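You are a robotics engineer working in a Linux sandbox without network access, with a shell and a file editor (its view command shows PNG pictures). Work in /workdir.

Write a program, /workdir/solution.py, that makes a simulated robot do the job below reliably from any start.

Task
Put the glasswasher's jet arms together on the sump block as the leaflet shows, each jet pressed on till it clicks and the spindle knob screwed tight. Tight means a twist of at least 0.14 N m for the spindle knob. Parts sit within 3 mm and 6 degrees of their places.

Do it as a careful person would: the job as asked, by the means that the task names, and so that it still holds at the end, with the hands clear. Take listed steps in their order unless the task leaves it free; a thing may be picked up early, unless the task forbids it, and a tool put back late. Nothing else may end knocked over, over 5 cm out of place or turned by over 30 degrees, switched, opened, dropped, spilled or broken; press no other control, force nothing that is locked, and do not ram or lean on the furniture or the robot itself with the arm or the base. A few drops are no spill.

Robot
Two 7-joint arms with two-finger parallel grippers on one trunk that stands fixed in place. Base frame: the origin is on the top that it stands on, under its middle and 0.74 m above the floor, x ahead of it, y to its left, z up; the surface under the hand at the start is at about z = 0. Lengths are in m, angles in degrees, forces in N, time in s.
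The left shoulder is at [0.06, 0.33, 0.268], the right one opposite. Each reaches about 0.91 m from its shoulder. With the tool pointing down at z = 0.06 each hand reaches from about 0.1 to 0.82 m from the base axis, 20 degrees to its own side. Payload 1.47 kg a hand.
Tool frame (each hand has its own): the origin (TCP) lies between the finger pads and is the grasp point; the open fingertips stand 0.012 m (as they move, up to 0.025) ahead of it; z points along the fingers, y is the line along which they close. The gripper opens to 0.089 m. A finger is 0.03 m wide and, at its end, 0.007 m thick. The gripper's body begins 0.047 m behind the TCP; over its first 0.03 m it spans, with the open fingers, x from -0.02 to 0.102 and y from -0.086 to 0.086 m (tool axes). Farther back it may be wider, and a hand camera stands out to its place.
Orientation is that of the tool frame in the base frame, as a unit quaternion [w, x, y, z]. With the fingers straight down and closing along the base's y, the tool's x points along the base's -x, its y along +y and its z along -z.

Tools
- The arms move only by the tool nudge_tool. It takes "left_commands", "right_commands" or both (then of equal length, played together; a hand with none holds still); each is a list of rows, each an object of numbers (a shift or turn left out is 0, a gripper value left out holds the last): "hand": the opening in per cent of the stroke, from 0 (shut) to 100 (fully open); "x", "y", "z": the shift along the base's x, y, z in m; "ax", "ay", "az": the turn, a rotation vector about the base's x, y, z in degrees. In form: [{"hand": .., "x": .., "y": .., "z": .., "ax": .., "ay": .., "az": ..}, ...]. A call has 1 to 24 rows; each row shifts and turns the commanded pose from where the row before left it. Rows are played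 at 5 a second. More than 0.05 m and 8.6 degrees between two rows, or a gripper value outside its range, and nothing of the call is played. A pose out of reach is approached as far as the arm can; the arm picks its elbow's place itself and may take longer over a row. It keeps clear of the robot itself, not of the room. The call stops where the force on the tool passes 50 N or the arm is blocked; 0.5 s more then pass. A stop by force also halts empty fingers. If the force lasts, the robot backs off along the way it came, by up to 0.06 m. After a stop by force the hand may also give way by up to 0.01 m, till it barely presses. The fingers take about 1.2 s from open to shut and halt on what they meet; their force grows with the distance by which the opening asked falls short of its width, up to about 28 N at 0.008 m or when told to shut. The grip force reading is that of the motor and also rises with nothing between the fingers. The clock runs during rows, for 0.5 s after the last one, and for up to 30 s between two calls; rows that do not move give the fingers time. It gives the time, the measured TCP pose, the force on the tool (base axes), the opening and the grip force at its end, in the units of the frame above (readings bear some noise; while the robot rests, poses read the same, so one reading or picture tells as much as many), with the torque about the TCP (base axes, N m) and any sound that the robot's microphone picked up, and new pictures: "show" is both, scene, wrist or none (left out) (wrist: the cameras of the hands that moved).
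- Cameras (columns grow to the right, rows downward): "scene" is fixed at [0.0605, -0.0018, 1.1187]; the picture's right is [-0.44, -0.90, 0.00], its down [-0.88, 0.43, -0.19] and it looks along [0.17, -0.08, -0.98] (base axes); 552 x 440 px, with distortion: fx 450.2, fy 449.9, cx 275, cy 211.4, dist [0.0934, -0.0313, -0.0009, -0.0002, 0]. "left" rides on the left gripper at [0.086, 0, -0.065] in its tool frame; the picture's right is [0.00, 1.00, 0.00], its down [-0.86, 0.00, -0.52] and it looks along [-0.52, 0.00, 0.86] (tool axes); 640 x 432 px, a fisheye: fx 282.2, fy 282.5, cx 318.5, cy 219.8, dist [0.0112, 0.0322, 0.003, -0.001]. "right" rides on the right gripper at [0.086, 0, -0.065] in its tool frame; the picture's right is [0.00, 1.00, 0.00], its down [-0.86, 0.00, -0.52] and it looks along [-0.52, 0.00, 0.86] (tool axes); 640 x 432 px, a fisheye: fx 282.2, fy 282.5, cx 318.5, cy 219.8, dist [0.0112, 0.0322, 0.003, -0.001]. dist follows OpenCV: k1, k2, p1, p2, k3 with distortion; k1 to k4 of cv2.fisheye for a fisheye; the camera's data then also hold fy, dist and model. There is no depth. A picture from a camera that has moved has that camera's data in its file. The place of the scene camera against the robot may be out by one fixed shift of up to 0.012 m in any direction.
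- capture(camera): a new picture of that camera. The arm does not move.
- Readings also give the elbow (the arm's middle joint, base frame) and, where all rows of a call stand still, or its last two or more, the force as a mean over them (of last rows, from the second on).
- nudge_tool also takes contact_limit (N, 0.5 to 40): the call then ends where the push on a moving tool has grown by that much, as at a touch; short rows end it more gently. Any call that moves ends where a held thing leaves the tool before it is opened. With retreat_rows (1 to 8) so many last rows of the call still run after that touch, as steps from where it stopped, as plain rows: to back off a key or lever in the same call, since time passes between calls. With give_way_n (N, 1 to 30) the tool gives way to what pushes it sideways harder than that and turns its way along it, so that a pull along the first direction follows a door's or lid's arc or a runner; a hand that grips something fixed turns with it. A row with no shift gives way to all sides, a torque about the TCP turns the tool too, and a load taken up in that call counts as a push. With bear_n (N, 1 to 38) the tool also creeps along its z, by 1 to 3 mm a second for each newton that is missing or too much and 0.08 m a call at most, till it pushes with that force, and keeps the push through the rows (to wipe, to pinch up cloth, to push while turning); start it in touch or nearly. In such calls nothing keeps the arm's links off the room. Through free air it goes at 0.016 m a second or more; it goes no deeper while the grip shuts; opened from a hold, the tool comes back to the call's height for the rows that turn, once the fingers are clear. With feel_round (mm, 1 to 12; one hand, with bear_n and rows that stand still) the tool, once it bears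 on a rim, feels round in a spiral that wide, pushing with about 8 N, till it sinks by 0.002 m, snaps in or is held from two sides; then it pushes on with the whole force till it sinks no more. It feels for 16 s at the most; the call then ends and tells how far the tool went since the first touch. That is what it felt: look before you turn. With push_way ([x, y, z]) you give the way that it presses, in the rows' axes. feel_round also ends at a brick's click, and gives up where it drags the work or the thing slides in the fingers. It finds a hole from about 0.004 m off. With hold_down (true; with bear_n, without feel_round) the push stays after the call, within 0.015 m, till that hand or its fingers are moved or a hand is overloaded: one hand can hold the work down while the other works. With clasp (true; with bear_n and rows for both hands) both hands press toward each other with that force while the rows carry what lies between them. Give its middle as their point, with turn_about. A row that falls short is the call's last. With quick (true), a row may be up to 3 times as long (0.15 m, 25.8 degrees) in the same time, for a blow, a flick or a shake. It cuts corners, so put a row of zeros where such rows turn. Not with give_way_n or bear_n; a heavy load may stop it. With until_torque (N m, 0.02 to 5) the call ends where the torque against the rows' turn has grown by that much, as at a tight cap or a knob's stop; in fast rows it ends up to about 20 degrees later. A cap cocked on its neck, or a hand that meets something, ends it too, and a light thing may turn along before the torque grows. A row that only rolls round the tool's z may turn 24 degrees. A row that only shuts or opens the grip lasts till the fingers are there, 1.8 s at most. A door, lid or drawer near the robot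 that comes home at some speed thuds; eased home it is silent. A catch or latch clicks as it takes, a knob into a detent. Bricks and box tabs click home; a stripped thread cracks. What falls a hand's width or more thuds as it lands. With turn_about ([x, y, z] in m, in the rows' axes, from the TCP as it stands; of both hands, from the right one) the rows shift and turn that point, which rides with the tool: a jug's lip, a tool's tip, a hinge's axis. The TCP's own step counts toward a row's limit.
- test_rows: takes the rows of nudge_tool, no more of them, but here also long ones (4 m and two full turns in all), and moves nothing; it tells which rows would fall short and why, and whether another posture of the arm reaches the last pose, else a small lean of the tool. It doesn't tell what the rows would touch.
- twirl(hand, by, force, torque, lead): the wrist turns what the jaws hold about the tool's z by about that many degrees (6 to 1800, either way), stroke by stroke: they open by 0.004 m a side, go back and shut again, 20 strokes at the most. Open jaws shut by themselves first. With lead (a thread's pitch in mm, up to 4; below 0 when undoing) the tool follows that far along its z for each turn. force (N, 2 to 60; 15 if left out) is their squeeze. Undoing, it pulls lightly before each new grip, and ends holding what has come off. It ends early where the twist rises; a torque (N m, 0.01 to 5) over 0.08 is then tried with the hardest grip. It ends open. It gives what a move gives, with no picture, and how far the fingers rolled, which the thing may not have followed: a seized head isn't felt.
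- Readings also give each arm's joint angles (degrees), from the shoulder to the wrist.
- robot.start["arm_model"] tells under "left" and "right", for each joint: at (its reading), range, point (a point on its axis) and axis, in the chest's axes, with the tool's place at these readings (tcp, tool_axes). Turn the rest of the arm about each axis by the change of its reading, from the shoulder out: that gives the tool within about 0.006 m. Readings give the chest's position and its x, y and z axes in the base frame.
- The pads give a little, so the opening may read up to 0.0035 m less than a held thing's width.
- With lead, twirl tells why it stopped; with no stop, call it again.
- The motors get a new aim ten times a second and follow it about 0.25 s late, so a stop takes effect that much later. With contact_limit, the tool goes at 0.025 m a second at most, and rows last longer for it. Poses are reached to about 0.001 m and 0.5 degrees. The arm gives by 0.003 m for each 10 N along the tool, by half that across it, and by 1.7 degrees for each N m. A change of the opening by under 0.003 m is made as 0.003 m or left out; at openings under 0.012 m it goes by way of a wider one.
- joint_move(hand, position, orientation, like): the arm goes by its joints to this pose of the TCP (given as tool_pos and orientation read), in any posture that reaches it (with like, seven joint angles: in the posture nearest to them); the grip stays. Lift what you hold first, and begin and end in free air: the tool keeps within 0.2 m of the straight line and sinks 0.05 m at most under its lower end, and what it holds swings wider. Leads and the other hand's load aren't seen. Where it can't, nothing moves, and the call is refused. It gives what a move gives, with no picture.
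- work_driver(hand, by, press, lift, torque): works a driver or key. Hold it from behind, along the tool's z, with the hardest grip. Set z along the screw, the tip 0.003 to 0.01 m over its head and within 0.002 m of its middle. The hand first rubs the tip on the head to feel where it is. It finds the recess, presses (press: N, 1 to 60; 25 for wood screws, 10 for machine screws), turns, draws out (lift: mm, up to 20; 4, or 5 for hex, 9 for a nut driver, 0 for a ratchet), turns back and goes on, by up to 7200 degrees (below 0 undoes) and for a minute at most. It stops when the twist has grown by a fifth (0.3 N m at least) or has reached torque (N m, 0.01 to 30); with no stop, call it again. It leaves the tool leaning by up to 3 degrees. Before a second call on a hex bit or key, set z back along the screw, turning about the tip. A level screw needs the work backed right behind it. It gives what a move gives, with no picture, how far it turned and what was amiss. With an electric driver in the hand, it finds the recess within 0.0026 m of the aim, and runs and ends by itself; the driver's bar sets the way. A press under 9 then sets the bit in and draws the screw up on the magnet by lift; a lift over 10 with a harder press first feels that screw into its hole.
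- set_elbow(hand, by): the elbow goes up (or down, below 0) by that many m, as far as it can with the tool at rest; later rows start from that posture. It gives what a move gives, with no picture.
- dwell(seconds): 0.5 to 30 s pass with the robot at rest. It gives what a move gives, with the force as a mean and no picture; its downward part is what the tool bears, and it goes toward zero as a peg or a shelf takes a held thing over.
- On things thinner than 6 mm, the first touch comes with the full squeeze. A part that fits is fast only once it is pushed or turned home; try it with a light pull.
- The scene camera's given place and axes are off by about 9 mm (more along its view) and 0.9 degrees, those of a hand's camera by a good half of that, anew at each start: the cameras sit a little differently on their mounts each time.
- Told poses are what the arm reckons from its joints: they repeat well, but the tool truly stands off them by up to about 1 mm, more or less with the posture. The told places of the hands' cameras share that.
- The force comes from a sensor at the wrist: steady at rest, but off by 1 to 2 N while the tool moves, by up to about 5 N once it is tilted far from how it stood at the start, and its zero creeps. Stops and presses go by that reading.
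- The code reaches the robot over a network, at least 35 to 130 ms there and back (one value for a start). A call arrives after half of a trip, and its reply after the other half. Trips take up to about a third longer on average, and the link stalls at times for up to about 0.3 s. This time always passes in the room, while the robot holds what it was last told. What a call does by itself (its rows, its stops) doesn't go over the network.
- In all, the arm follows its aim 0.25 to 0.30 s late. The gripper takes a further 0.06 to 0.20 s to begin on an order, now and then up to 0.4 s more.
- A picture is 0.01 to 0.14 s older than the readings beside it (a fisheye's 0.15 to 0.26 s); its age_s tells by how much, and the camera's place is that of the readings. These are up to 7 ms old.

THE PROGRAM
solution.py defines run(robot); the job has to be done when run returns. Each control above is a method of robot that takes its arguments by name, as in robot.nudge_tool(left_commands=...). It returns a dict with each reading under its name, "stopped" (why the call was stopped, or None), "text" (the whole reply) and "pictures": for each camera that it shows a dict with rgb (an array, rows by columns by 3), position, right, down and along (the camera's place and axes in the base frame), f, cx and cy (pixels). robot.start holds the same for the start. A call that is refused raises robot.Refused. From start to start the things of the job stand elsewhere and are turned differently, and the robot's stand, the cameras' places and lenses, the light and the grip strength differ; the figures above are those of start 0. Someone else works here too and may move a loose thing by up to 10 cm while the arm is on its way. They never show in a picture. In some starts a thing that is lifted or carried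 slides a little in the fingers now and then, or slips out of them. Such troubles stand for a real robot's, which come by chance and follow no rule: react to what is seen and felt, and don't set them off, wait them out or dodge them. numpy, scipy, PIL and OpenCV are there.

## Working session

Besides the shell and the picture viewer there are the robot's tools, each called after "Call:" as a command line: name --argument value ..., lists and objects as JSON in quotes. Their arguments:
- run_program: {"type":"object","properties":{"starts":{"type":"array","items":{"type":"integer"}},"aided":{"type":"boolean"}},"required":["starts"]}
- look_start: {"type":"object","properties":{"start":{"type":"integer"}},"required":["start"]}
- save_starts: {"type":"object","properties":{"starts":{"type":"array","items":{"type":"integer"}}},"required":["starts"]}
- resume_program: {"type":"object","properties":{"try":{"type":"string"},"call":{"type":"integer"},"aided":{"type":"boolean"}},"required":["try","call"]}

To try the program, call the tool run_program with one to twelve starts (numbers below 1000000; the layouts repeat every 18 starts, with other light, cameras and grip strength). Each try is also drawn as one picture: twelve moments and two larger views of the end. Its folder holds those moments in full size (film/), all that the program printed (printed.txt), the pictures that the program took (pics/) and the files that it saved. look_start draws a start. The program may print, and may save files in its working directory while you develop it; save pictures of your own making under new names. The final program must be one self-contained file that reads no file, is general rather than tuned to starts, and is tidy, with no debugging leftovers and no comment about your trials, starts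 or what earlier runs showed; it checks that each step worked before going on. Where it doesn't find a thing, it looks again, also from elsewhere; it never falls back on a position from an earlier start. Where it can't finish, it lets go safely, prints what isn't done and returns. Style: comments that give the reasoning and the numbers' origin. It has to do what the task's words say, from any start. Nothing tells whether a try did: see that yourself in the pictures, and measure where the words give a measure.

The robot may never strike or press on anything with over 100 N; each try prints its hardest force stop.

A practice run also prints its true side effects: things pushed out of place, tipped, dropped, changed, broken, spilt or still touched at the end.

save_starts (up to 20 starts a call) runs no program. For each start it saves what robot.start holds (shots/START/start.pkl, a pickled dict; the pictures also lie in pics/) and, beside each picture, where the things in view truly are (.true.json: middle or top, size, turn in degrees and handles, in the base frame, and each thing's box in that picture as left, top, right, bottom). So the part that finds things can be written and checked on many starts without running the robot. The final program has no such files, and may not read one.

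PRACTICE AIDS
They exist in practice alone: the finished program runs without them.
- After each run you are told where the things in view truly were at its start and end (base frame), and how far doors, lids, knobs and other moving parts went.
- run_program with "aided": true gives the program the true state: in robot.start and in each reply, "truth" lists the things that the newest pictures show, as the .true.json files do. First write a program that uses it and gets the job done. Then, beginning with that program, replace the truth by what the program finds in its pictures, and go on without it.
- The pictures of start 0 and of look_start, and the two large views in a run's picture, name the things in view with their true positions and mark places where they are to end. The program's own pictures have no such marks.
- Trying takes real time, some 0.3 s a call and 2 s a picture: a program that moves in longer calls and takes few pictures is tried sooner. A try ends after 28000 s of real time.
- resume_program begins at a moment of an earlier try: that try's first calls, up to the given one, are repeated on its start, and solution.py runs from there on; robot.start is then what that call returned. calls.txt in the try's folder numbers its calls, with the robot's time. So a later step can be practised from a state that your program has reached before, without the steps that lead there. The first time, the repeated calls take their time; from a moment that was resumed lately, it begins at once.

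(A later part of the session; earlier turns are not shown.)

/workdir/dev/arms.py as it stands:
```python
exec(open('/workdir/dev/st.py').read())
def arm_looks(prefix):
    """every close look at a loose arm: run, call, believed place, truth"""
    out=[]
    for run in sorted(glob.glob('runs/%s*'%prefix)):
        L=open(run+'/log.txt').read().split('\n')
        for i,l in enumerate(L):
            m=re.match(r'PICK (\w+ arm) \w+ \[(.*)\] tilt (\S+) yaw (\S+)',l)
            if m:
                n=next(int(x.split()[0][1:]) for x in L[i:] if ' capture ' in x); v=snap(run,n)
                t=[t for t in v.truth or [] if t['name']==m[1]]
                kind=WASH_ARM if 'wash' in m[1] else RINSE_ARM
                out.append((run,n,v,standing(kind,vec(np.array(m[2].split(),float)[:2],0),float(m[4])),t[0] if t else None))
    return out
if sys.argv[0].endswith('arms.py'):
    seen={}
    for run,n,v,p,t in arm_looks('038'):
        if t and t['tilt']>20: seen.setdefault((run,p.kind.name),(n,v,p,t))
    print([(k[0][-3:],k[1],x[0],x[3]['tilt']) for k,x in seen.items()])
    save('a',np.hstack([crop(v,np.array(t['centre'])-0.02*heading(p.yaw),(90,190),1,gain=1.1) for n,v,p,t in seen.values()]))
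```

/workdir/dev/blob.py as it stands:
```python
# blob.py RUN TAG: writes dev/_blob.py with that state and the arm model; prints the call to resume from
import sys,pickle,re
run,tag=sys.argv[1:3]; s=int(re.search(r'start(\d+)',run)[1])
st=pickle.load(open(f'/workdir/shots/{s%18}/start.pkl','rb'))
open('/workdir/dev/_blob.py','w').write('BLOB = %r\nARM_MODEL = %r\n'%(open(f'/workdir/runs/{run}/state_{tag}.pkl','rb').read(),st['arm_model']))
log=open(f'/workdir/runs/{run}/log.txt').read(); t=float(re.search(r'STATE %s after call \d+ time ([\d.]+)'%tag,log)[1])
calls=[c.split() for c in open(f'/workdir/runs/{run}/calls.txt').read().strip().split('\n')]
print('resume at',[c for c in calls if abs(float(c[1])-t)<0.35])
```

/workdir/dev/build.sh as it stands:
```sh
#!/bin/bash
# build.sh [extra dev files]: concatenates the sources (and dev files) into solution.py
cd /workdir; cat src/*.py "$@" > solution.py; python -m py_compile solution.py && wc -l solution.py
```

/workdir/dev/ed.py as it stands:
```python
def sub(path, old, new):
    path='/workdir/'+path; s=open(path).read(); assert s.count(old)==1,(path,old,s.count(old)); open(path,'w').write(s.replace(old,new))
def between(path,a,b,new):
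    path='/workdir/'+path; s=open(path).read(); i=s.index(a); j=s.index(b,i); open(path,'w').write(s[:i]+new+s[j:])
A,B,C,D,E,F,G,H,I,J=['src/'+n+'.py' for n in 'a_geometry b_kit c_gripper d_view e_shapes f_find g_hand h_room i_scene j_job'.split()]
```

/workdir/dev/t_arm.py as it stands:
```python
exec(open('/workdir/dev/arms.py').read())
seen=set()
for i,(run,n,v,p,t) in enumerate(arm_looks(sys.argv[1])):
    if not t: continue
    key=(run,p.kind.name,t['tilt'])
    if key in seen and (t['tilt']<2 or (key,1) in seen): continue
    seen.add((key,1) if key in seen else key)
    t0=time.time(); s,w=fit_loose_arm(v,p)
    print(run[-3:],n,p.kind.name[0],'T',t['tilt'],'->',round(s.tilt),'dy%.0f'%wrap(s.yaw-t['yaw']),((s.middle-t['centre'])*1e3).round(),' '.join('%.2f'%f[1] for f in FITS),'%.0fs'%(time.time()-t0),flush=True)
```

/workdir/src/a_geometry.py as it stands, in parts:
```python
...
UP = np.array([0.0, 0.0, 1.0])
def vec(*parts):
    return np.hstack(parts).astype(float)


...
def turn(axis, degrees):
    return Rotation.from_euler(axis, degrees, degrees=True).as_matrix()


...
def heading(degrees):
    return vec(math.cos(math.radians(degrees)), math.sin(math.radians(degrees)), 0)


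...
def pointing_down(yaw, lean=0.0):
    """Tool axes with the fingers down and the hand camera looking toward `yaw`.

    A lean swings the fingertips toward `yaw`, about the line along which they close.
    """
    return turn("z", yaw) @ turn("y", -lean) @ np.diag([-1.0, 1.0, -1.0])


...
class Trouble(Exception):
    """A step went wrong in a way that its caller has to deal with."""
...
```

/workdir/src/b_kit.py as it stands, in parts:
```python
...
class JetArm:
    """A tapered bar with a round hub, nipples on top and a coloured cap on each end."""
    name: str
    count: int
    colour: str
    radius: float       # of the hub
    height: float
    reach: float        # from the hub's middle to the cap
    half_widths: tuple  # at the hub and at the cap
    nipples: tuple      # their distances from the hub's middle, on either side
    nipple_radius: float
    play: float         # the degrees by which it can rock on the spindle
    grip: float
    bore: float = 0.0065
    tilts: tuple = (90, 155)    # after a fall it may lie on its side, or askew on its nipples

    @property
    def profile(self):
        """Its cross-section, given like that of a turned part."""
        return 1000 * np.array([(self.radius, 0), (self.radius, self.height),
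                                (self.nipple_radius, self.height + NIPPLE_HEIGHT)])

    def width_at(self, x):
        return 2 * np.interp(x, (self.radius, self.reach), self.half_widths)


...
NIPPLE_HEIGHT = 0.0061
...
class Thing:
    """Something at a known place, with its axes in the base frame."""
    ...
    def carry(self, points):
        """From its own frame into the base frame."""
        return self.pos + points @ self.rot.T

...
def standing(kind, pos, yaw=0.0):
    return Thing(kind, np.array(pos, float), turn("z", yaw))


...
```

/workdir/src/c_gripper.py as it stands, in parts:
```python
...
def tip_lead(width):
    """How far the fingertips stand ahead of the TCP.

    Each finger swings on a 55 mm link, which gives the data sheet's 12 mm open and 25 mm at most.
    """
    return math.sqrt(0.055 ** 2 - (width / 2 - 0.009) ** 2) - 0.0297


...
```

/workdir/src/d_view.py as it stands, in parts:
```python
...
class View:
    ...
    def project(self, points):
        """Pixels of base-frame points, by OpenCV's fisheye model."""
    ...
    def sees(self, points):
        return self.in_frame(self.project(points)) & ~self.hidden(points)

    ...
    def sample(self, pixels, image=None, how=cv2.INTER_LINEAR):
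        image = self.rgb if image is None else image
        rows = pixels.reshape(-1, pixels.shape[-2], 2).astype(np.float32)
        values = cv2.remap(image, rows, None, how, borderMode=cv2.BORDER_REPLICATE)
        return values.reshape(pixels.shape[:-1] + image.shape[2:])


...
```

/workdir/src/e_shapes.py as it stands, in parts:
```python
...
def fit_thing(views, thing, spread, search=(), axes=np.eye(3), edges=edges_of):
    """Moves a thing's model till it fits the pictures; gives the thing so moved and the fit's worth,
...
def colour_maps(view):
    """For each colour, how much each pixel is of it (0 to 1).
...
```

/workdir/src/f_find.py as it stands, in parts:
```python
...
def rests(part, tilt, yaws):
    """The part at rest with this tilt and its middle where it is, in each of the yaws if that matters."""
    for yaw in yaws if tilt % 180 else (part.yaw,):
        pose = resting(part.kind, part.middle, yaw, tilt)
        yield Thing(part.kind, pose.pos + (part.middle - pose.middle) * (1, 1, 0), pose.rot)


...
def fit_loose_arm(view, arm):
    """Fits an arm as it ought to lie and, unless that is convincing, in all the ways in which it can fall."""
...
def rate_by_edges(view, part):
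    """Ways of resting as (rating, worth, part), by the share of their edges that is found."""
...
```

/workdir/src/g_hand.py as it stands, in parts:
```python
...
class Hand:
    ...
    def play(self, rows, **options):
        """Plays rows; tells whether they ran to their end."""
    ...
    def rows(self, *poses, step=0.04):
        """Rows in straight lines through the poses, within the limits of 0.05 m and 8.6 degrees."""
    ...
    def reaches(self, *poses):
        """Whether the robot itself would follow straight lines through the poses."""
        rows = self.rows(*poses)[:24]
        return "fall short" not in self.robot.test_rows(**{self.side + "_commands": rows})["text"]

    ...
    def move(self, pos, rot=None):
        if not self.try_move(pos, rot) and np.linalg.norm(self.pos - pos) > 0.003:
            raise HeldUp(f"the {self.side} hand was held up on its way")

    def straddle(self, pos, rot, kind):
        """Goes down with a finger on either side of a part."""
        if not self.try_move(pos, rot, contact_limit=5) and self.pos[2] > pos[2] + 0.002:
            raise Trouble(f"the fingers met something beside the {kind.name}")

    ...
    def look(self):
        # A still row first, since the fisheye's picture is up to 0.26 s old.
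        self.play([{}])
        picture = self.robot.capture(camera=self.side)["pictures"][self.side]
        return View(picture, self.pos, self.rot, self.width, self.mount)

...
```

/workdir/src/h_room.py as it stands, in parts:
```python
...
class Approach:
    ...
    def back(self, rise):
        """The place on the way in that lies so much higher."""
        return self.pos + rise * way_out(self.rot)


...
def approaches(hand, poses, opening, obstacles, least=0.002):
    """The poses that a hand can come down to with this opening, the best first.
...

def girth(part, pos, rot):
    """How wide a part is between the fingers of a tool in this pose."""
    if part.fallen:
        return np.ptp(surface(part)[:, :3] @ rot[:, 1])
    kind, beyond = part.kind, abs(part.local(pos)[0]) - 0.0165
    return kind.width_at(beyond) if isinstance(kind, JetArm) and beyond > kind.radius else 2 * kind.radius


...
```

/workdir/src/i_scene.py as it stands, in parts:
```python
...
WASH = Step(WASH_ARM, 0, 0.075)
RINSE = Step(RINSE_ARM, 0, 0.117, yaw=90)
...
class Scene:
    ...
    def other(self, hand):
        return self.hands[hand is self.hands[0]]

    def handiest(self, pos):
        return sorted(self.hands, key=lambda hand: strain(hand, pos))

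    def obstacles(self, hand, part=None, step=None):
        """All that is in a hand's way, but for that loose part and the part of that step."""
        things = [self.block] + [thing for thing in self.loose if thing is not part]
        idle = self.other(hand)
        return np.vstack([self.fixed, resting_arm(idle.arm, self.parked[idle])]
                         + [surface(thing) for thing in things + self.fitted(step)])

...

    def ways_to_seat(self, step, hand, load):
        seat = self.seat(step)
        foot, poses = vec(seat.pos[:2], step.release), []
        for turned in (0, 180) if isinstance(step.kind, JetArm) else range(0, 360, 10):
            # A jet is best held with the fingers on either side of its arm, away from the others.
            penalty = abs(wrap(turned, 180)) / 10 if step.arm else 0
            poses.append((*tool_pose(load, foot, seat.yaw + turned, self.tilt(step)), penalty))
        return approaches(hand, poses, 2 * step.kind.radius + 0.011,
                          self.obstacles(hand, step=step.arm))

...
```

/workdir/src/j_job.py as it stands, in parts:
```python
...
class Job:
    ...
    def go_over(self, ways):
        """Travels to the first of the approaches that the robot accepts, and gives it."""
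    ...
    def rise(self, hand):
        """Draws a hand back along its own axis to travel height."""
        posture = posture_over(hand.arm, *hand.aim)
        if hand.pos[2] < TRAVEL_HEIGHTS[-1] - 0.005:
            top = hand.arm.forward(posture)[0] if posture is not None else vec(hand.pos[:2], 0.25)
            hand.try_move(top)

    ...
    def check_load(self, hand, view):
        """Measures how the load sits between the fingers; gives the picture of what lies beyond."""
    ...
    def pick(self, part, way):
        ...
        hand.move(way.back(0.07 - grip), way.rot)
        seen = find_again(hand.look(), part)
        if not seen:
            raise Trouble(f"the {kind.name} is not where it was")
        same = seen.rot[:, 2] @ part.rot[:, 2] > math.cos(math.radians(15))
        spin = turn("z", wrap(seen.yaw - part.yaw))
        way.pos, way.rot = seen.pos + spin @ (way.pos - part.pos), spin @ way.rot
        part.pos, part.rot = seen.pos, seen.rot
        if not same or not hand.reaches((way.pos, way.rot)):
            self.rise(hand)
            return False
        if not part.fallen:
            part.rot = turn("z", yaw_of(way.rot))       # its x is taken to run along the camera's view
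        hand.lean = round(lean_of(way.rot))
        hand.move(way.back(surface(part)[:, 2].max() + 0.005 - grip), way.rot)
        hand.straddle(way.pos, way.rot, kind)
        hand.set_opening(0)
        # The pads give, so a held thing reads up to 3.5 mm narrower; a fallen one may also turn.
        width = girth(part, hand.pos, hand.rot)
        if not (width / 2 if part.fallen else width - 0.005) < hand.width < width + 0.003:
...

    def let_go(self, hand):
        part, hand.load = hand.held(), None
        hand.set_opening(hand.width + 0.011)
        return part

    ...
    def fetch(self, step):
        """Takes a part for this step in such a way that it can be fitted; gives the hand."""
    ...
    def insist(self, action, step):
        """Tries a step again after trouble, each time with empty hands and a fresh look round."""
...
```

```bash
cd /workdir && cat > /tmp/e.py <<'E'
exec(open('/workdir/dev/ed.py').read())
between(F,'def fit_loose_arm(','def rate_by_edges(','''def fit_loose_arm(view, arm):
    """Fits an arm as it ought to lie and, unless that is convincing, in all the ways in which it can fall."""
    kind, flat = arm.kind, standing(arm.kind, arm.pos * (1, 1, 0), arm.yaw)
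    fits = [fit_thing([view], flat, (0.003, 0.003, 0, 0, 0, 2),
                      ((0, 0.009, 0.001), (1, 0.009, 0.001), (5, 1.8, 0.6)))]
    # An upright arm shows 70 per cent of these edges or more, one that is upside down about half.
    if fits[0][1] < GATE:
        search = (0, 0.009, 0.003), (1, 0.014, 0.002), (4, 4, 4), (5, 2, 1)
        # One of its ends may have come to lie on something else.
        fits.append(fit_thing([view], Thing(kind, flat.pos + 0.008 * UP, flat.rot),
                              (0.002, 0.002, 0.002, 1, 2, 1), search + ((2, 0.008, 0.004),), flat.rot))
        fits += [fit_thing([view], pose, (0.002, 0.002, 0, 4, 2, 1), search + ((3, 14, 14),), flat.rot)
                 for tilt in kind.tilts for pose in rests(arm, tilt, (arm.yaw, arm.yaw + 180))]

    def rating(fit):
        """Few edges tell which way the nipples point, but the bench must not show where they are."""
        seen, worth = fit
        nipples = seen.carry(np.array([vec(side * x, 0, kind.height + 0.6 * NIPPLE_HEIGHT)
                                       for x in kind.nipples for side in (1, -1)]))
        bench = view.sample(view.project(nipples), colour_maps(view)["bench"]) * view.sees(nipples)
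        # Its two faces look much alike, but it rests flat on the one and askew on the other.
        return worth - bench.mean() - (10 < seen.tilt < 75 or seen.tilt > 170)

    FITS[:] = [(0, rating(f)) for f in fits]
    return max(fits, key=rating)
FITS, GATE = [], 2


''')
E
python /tmp/e.py; python dev/t_arm.py 038 | cut -c1-100
```

```text
131 45 r T 0 -> 1 dy-180 [-1. -0. -4.] 0.78 0.81 -1.16 -0.80 -0.37 -0.34 2s
131 288 w T 0 -> 1 dy-180 [-1.  1. -5.] 0.85 0.95 0.31 0.31 -0.54 -0.51 2s
132 45 r T 0 -> 0 dy-180 [-0. -0. -4.] 0.85 0.85 -0.77 -0.15 -0.34 -0.31 2s
132 230 w T 0 -> 2 dy180 [ 1. -0. -4.] 0.81 0.85 -0.71 0.29 0.52 -0.47 2s
132 283 w T 160 -> 160 dy-180 [ 1. -2.  4.] 0.52 -0.29 0.15 0.32 -0.50 0.78 2s
132 289 w T 160 -> 160 dy-180 [ 1. -2.  4.] 0.42 -0.28 0.17 -0.55 -0.44 0.75 2s
133 45 r T 0 -> 1 dy-179 [ 0.  0. -4.] 0.78 0.79 -0.71 0.30 -0.39 -0.41 2s
133 211 r T 139 -> 145 dy-0 [-2.  3. -1.] 0.23 -0.72 -0.50 -0.32 0.36 -0.03 2s
133 259 r T 139 -> 3 dy-2 [-1.  3.  4.] 0.32 0.41 -0.50 -0.16 0.36 -0.11 2s
133 312 r T 90 -> 92 dy179 [-3.  3. -0.] 0.18 0.20 -1.43 0.62 -0.66 -0.74 2s
133 321 w T 0 -> 1 dy-180 [ 1.  1. -5.] 0.85 0.94 0.32 0.15 0.47 -0.47 2s
133 375 w T 90 -> 89 dy0 [3. 0. 0.] 0.23 0.24 -0.26 0.43 0.31 0.01 2s
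133 421 w T 90 -> 90 dy0 [ 4.  0. -0.] 0.24 0.25 0.51 0.66 0.31 0.25 2s
134 45 r T 0 -> 0 dy-180 [ 0. -2. -4.] 0.79 0.84 -0.72 -0.75 -0.38 -0.31 2s
134 136 r T 3 -> 3 dy180 [ 0. -1. -4.] 0.39 0.78 -0.33 0.37 -0.31 0.64 2s
134 269 w T 0 -> 3 dy-180 [ 1.  0. -4.] 0.58 0.71 0.22 0.33 0.43 0.44 2s
134 377 w T 160 -> 1 dy-180 [-4.  2. -2.] 0.49 0.58 0.35 0.14 0.50 0.53 2s
134 428 w T 160 -> 169 dy0 [-1.  3.  3.] 0.50 -0.44 0.02 0.36 0.46 0.59 2s
135 45 r T 0 -> 0 dy180 [-0. -0. -4.] 0.78 0.80 -1.10 -0.21 -0.56 -0.29 2s
135 155 r T 90 -> 0 dy0 [ 6.  2. -9.] 0.31 -0.69 -1.28 -1.41 -0.59 -0.63 2s
135 203 r T 90 -> 0 dy0 [10. -8. -9.] 0.35 0.30 0.17 -0.44 0.22 -0.49 2s
135 260 w T 0 -> 1 dy-180 [ 0.  1. -4.] 0.92 0.97 0.31 -0.88 -0.49 -0.51 2s
135 314 w T 90 -> 104 dy0 [ 6.  6. -3.] 0.23 0.15 0.36 0.60 -0.73 -0.77 2s
135 397 w T 90 -> 103 dy1 [ 6.  6. -2.] 0.20 0.18 -0.46 0.53 0.18 0.09 2s
136 52 r T 0 -> 2 dy1 [ 1.  1. -0.] 0.72 0.78 -0.23 -0.76 -0.29 0.69 2s
136 347 w T 0 -> 0 dy-0 [ 0. -0. -4.] 0.84 0.82 0.33 -0.63 -0.48 0.52 2s
```

```bash
cd /workdir && cat > /tmp/e.py <<'E'
exec(open('/workdir/dev/ed.py').read())
sub(F,'''        search = (0, 0.009, 0.003), (1, 0.014, 0.002), (4, 4, 4), (5, 2, 1)
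''','''        search = (0, 0.009, 0.003), (1, 0.012, 0.0015), (4, 4, 2), (5, 2.1, 0.7)
''')
sub(F,'''(0.002, 0.002, 0, 4, 2, 1), search + ((3, 14, 14),), flat.rot)''','''(0.002, 0.002, 0.0005, 2 * (tilt > 90), 1, 1), search, flat.rot)''')
sub(B,'''tilts: tuple = (90, 155)    #''','''tilts: tuple = (90, 142, 159)   #''')
E
python /tmp/e.py; python dev/t_arm.py 038 | cut -c1-100 | grep -v " T 0 -> [0-3] "
```

```text
132 283 w T 160 -> 161 dy-180 [ 1. -1.  2.] 0.52 -0.29 0.18 0.23 0.39 0.67 0.60 0.90 4s
132 289 w T 160 -> 161 dy-180 [ 1. -1.  2.] 0.42 -0.28 0.23 0.32 0.40 0.42 0.56 0.88 4s
133 211 r T 139 -> 135 dy-0 [-1.  4.  0.] 0.23 -0.72 -0.45 -0.25 0.43 -0.05 0.38 -0.12 3s
133 259 r T 139 -> 3 dy-2 [-1.  3.  4.] 0.32 0.41 -0.48 -0.14 0.34 -0.11 0.30 -0.03 3s
133 312 r T 90 -> 90 dy179 [ -2.   3. -13.] 0.18 0.20 -0.17 0.25 -0.78 0.15 -0.81 0.19 3s
133 375 w T 90 -> 90 dy0 [ 4.  1. -1.] 0.23 0.24 -0.25 0.46 0.23 -0.22 0.36 0.22 4s
133 421 w T 90 -> 90 dy0 [ 4.  1. -1.] 0.24 0.34 -0.44 0.68 0.23 0.28 0.36 0.33 4s
134 136 r T 3 -> 3 dy180 [ 0. -1. -4.] 0.39 0.78 0.41 0.23 0.46 0.30 -0.29 0.62 3s
134 377 w T 160 -> 161 dy-0 [-0.  2.  3.] 0.49 0.56 -0.01 -0.35 0.43 0.43 0.55 0.77 4s
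134 428 w T 160 -> 161 dy-0 [-0.  1.  2.] 0.50 -0.45 0.03 -0.43 0.29 0.49 0.35 0.78 4s
135 155 r T 90 -> 90 dy0 [ 3.  1. -5.] 0.31 -0.69 0.70 -0.12 0.20 -0.60 0.26 -0.78 4s
135 203 r T 90 -> 90 dy0 [ 2.  3. -5.] 0.35 0.30 0.76 -0.28 -0.65 -0.62 0.32 0.06 3s
135 314 w T 90 -> 90 dy0 [ 3.  3. -2.] 0.23 0.15 -0.28 0.63 -0.57 -0.08 0.18 -0.09 4s
135 397 w T 90 -> 90 dy0 [ 4.  2. -1.] 0.20 0.18 -0.28 0.69 -0.55 0.01 0.20 0.11 4s
```

```bash
cd /workdir && cat > /tmp/e.py <<'E'
exec(open('/workdir/dev/ed.py').read())
sub(F,'''(0.002, 0.002, 0.0005, 2 * (tilt > 90), 1, 1)''','''(0.002, 0.002, 0, 2 * (tilt > 90), 1, 1)''')
between(F,'''    def rating(fit):''','''    FITS[:]''','''    def rating(fit):
        seen, worth = fit
        if 75 < seen.tilt < 105:
            # Few edges tell which way the nipples point, but the bench must not show where they are.
            nipples = seen.carry(np.array([vec(side * x, 0, kind.height + NIPPLE_HEIGHT / 2)
                                           for x in kind.nipples for side in (1, -1)]))
            return worth - view.sample(view.project(nipples[view.sees(nipples)]), colour_maps(view)["bench"]).mean()
        # Its two faces look much alike, but it rests flat on the one and askew on the other.
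        return worth - (10 < seen.tilt < 130 or seen.tilt > 170)

''')
E
python /tmp/e.py; python dev/t_arm.py 038 | cut -c1-100 | grep -v " T 0 -> [0-3] "
```

```text
132 283 w T 160 -> 160 dy-180 [ 1. -1.  3.] 0.52 -0.29 0.09 0.12 0.38 0.45 0.58 0.87 4s
132 289 w T 160 -> 161 dy-180 [ 1. -2.  3.] 0.42 -0.28 0.22 -0.73 0.40 0.37 0.57 0.82 4s
133 211 r T 139 -> 143 dy180 [-3. -1. -1.] 0.24 -0.59 -0.52 -0.03 0.55 0.78 0.52 0.79 3s
133 259 r T 139 -> 143 dy180 [-2. -1. -1.] 0.32 0.41 -0.43 -0.13 0.52 0.75 0.48 0.77 3s
133 312 r T 90 -> 90 dy180 [-3.  3. -0.] 0.18 0.20 -0.30 0.65 0.23 0.17 0.21 0.19 3s
133 375 w T 90 -> 141 dy-1 [-3. -3. -1.] 0.23 0.24 -0.51 0.36 0.23 0.38 0.34 0.23 4s
133 421 w T 90 -> 90 dy0 [ 4.  0. -0.] 0.24 0.34 -0.23 0.66 0.22 0.36 0.34 0.25 4s
134 136 r T 3 -> 3 dy180 [ 0. -1. -4.] 0.39 0.78 -0.23 0.14 0.47 0.46 -0.32 0.62 3s
134 377 w T 160 -> 161 dy-0 [-0.  2.  3.] 0.50 0.56 -0.04 0.17 0.31 0.42 0.53 0.78 4s
134 428 w T 160 -> 161 dy-0 [0. 1. 3.] 0.50 -0.45 -0.17 -0.29 0.41 0.48 0.32 0.80 4s
135 155 r T 90 -> 90 dy0 [ 2.  2. -0.] 0.31 -0.69 0.71 -0.36 0.29 0.43 0.26 0.21 3s
135 203 r T 90 -> 90 dy0 [ 2.  3. -0.] 0.35 0.30 0.68 -0.32 0.32 0.34 0.28 0.28 3s
135 314 w T 90 -> 90 dy0 [ 3.  2. -0.] 0.23 0.15 -0.54 0.59 0.25 0.18 0.17 0.16 4s
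135 397 w T 90 -> 90 dy0 [ 4.  2. -0.] 0.20 0.18 -0.49 0.62 0.21 0.19 0.17 0.16 4s
```

```bash
cd /workdir && cat > /tmp/e.py <<'E'
exec(open('/workdir/dev/ed.py').read())
sub(F,'(1, 0.012, 0.0015)','(1, 0.015, 0.0015)')
sub(F,'''            return worth - view.sample(view.project(nipples[view.sees(nipples)]), colour_maps(view)["bench"]).mean()
''','''            bench = view.sample(view.project(nipples), colour_maps(view)["bench"])[view.sees(nipples)]
            return worth - bench.sum() / max(len(bench), 1)
''')
sub(F,'''    FITS[:] = [(0, rating(f)) for f in fits]
    return max(fits, key=rating)
FITS, GATE = [], 2
''','''    return max(fits, key=rating)
''')
sub(F,'< GATE:','< 0.65:')
sub(H,'''def girth(''','''def stroke(arm):
    """Where a hand with shut fingers has to go to roll a fallen arm over the rim of its hub, to its left.

    One that lies on its side is pushed high up on its top face, till it topples onto its bottom. One
    that is upside down is pressed down by the edge that overhangs, which lays it on its side.
    """
    radius, height = arm.kind.radius, arm.kind.height
    if arm.tilt < 120:
        pivot, spot, out, by = vec(0, -radius, 0), vec(0, radius - 0.007, height), UP, 45
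    else:
        pivot, spot, out, by = vec(0, -radius, height), vec(0, 0.004 - radius, 0), -UP, arm.tilt - 100
    # The fingers touch with one corner, and aim 2 mm into the face for the friction that they need.
    points = [spot + 0.006 * out] + [pivot + turn("x", -angle) @ (spot - 0.002 * out - pivot)
                                     for angle in np.linspace(0, by, 6)]
    return arm.carry(np.array(points)) + 0.015 * out[2] * heading(arm.yaw - 90) + tip_lead(0) * UP


def girth(''')
sub(I,'''    def ways_to_seat(self''','''    def ways_to_roll(self, arm):
        poses = [(stroke(arm)[0], pointing_down(arm.yaw + side), 0) for side in (90, -90)]
        for hand in self.handiest(arm.pos):
            yield from approaches(hand, poses, 0, self.obstacles(hand, arm))

    def ways_to_seat(self''')
sub(J,'''        if not same or not hand.reaches((way.pos, way.rot)):
            self.rise(hand)
            return False
''','''        toppled = isinstance(kind, JetArm) and part.fallen
        if toppled or not same or not hand.reaches((way.pos, way.rot)):
            self.rise(hand)
            if toppled:
                self.roll_over(part)
            return False
''')
sub(J,'''    def let_go(''','''    def roll_over(self, arm):
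        """Rolls a fallen arm on by one face; the next close look will tell how it lies then."""
        way = self.go_over(self.scene.ways_to_roll(arm))
        if not way:
            raise Trouble(f"no hand can roll the {arm.kind.name} over")
        hand, path = way.hand, stroke(arm)
        hand.move(way.back(0.04), way.rot)
        hand.straddle(way.pos, way.rot, arm.kind)
        hand.aim, rows = (path[-1], way.rot), hand.rows(*((pos, way.rot) for pos in path), step=0.002)
        hand.play(rows, contact_limit=20)
        self.rise(hand)
        # Its middle has moved on by about its radius and half its height.
        arm.pos = arm.middle * (1, 1, 0) + (0.9 * arm.kind.radius + arm.kind.height / 2) * heading(arm.yaw + 90)
        arm.rot = turn("z", arm.yaw)

    def let_go(''')
E
python /tmp/e.py; cat > dev/x14.py <<'E'


def run(robot):
    job = Job(robot); sc = job.scene
    def grab(step):
        hand = job.fetch(step); job.check_load(hand, hand.look())
    globals()['ATTEMPTS'] = 3
    print('STEP 0'); print('DROPPED'); print('RESULT', job.insist(grab, WASH if WHICH == 'w' else RINSE))
_pick = Job.pick
def _pick2(self, part, way):
    try: return _pick(self, part, way)
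    finally: print('TRUTH', [(t['centre'], t['tilt']) for t in self.robot.truth or [] if t['name'] == part.kind.name])
Job.pick = _pick2
E
grep -h "^STATE drop" runs/038_start13[2345]/log.txt | cut -c1-32 | tr '\n' ';'; python dev/blob.py 038_start132 dropw0; echo "WHICH='w'" >> dev/_blob.py; dev/build.sh dev/_blob.py dev/x14.py dev/wrap.py dev/wrap2.py
```

```text
STATE dropr0 after call 91 time ;STATE dropr1 after call 146 time;STATE dropr2 after call 201 time;STATE dropw0 after call 276 time;STATE dropr0 after call 92 time ;STATE dropr1 after call 148 time;STATE dropr2 after call 204 time;STATE dropw0 after call 368 time;STATE dropr0 after call 128 time;STATE dropr1 after call 183 time;STATE dropr2 after call 239 time;STATE dropw0 after call 316 time;STATE dropw1 after call 370 time;STATE dropr0 after call 92 time ;STATE dropr1 after call 148 time;STATE dropw0 after call 307 time;resume at [['275', '393.8', 's', 'nudge_tool'], ['276', '393.9', 's', 'capture']]
2376 solution.py
```

```bash
cd /workdir && ls && wc -l src/*.py solution.py && cat dev/_blob.py | cut -c1-200 | tail -5 && cat dev/x14.py
```

```text
__pycache__
dev
pics
runs
shots
solution.py
src
src_bak2
src_bak3
src_bak4
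src_bak5
src_bak6
src_bak7
src_bak8
start0
view
    69 src/a_geometry.py
   152 src/b_kit.py
    46 src/c_gripper.py
   219 src/d_view.py
   166 src/e_shapes.py
   336 src/f_find.py
   202 src/g_hand.py
   246 src/h_room.py
   278 src/i_scene.py
   517 src/j_job.py
  2376 solution.py
  4607 total
BLOB = b'\x80\x04\x95=\xf8\x00\x00\x00\x00\x00\x00}\x94(\x8c\x05block\x94(\x8c\x05THING\x94h\x01\x8c\x16numpy._core.multiarray\x94\x8c\x0c_reconstruct\x94\x93\x94\x8c\x05numpy\x94\x8c\x07ndarray\x94\x
ARM_MODEL = {'left': {'at': [24.76, 7.63, 14.97, 87.38, -1.98, 85.25, -140.22], 'range': [[-175.0, 175.0], [-116.0, 118.0], [-175.0, 175.0], [-3.0, 181.0], [-175.0, 175.0], [-95.0, 178.0], [-175.0, 17
WHICH='w'


def run(robot):
    job = Job(robot); sc = job.scene
    def grab(step):
        hand = job.fetch(step); job.check_load(hand, hand.look())
    globals()['ATTEMPTS'] = 3
    print('STEP 0'); print('DROPPED'); print('RESULT', job.insist(grab, WASH if WHICH == 'w' else RINSE))
_pick = Job.pick
def _pick2(self, part, way):
    try: return _pick(self, part, way)
    finally: print('TRUTH', [(t['centre'], t['tilt']) for t in self.robot.truth or [] if t['name'] == part.kind.name])
Job.pick = _pick2
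```

Call:
resume_program --try "038_start132" --call 276 --aided true

```text
start 132: the program ran to its end; ended at 511 s after 73 calls; force stops 0; side effects: sa wash is still touched; sa wash was dropped, not set down; sa rinse was dropped, not set down; picture: runs/039_start132/film.png
truly, at the start (base frame, m): filter middle [0.53, -0.538, 0.025], turned -137.0 degrees; overflow pipe middle [0.217, -0.581, 0.026], turned -107.0 degrees; slip ring middle [0.277, 0.034, 0.005], turned 43.0 degrees; slip ring middle [0.212, 0.154, 0.005], turned 19.0 degrees; wash arm middle [0.42, 0.312, 0.014], turned 79.0 degrees; spacer middle [0.303, -0.378, 0.011], turned 36.0 degrees; rinse arm middle [0.336, 0.248, 0.011], turned -91.0 degrees; blue jet middle [0.443, -0.188, 0.009], turned -161.0 degrees; blue jet middle [0.45, 0.056, 0.009], turned -10.0 degrees; blue jet middle [0.229, -0.027, 0.009], turned -7.0 degrees; blue jet middle [0.174, -0.07, 0.009], turned -142.0 degrees; blue jet middle [0.442, -0.059, 0.009], turned 135.0 degrees; blue jet middle [0.159, 0.065, 0.009], turned 164.0 degrees; red jet middle [0.431, -0.348, 0.009], turned -77.0 degrees; red jet middle [0.125, -0.266, 0.009], turned -145.0 degrees; spindle knob middle [0.522, -0.438, 0.008], turned 125.0 degrees
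truly, at the end (base frame, m): filter middle [0.53, -0.538, 0.025], turned -137.0 degrees; overflow pipe middle [0.217, -0.581, 0.026], turned -107.0 degrees; slip ring middle [0.277, 0.034, 0.005], turned 43.0 degrees; slip ring middle [0.212, 0.154, 0.005], turned 19.0 degrees; wash arm middle [0.371, 0.221, 0.27], turned 73.0 degrees; spacer middle [0.303, -0.378, 0.011], turned 36.0 degrees; rinse arm middle [0.33, -0.54, 0.011], turned 135.0 degrees; blue jet middle [0.443, -0.188, 0.009], turned -161.0 degrees; blue jet middle [0.45, 0.056, 0.009], turned -10.0 degrees; blue jet middle [0.229, -0.027, 0.009], turned -7.0 degrees; blue jet middle [0.174, -0.07, 0.009], turned -142.0 degrees; blue jet middle [0.442, -0.059, 0.009], turned 135.0 degrees; blue jet middle [0.159, 0.065, 0.009], turned 164.0 degrees; red jet middle [0.431, -0.348, 0.009], turned -77.0 degrees; red jet middle [0.125, -0.266, 0.009], turned -145.0 degrees; spindle knob middle [0.522, -0.438, 0.008], turned 125.0 degrees
```

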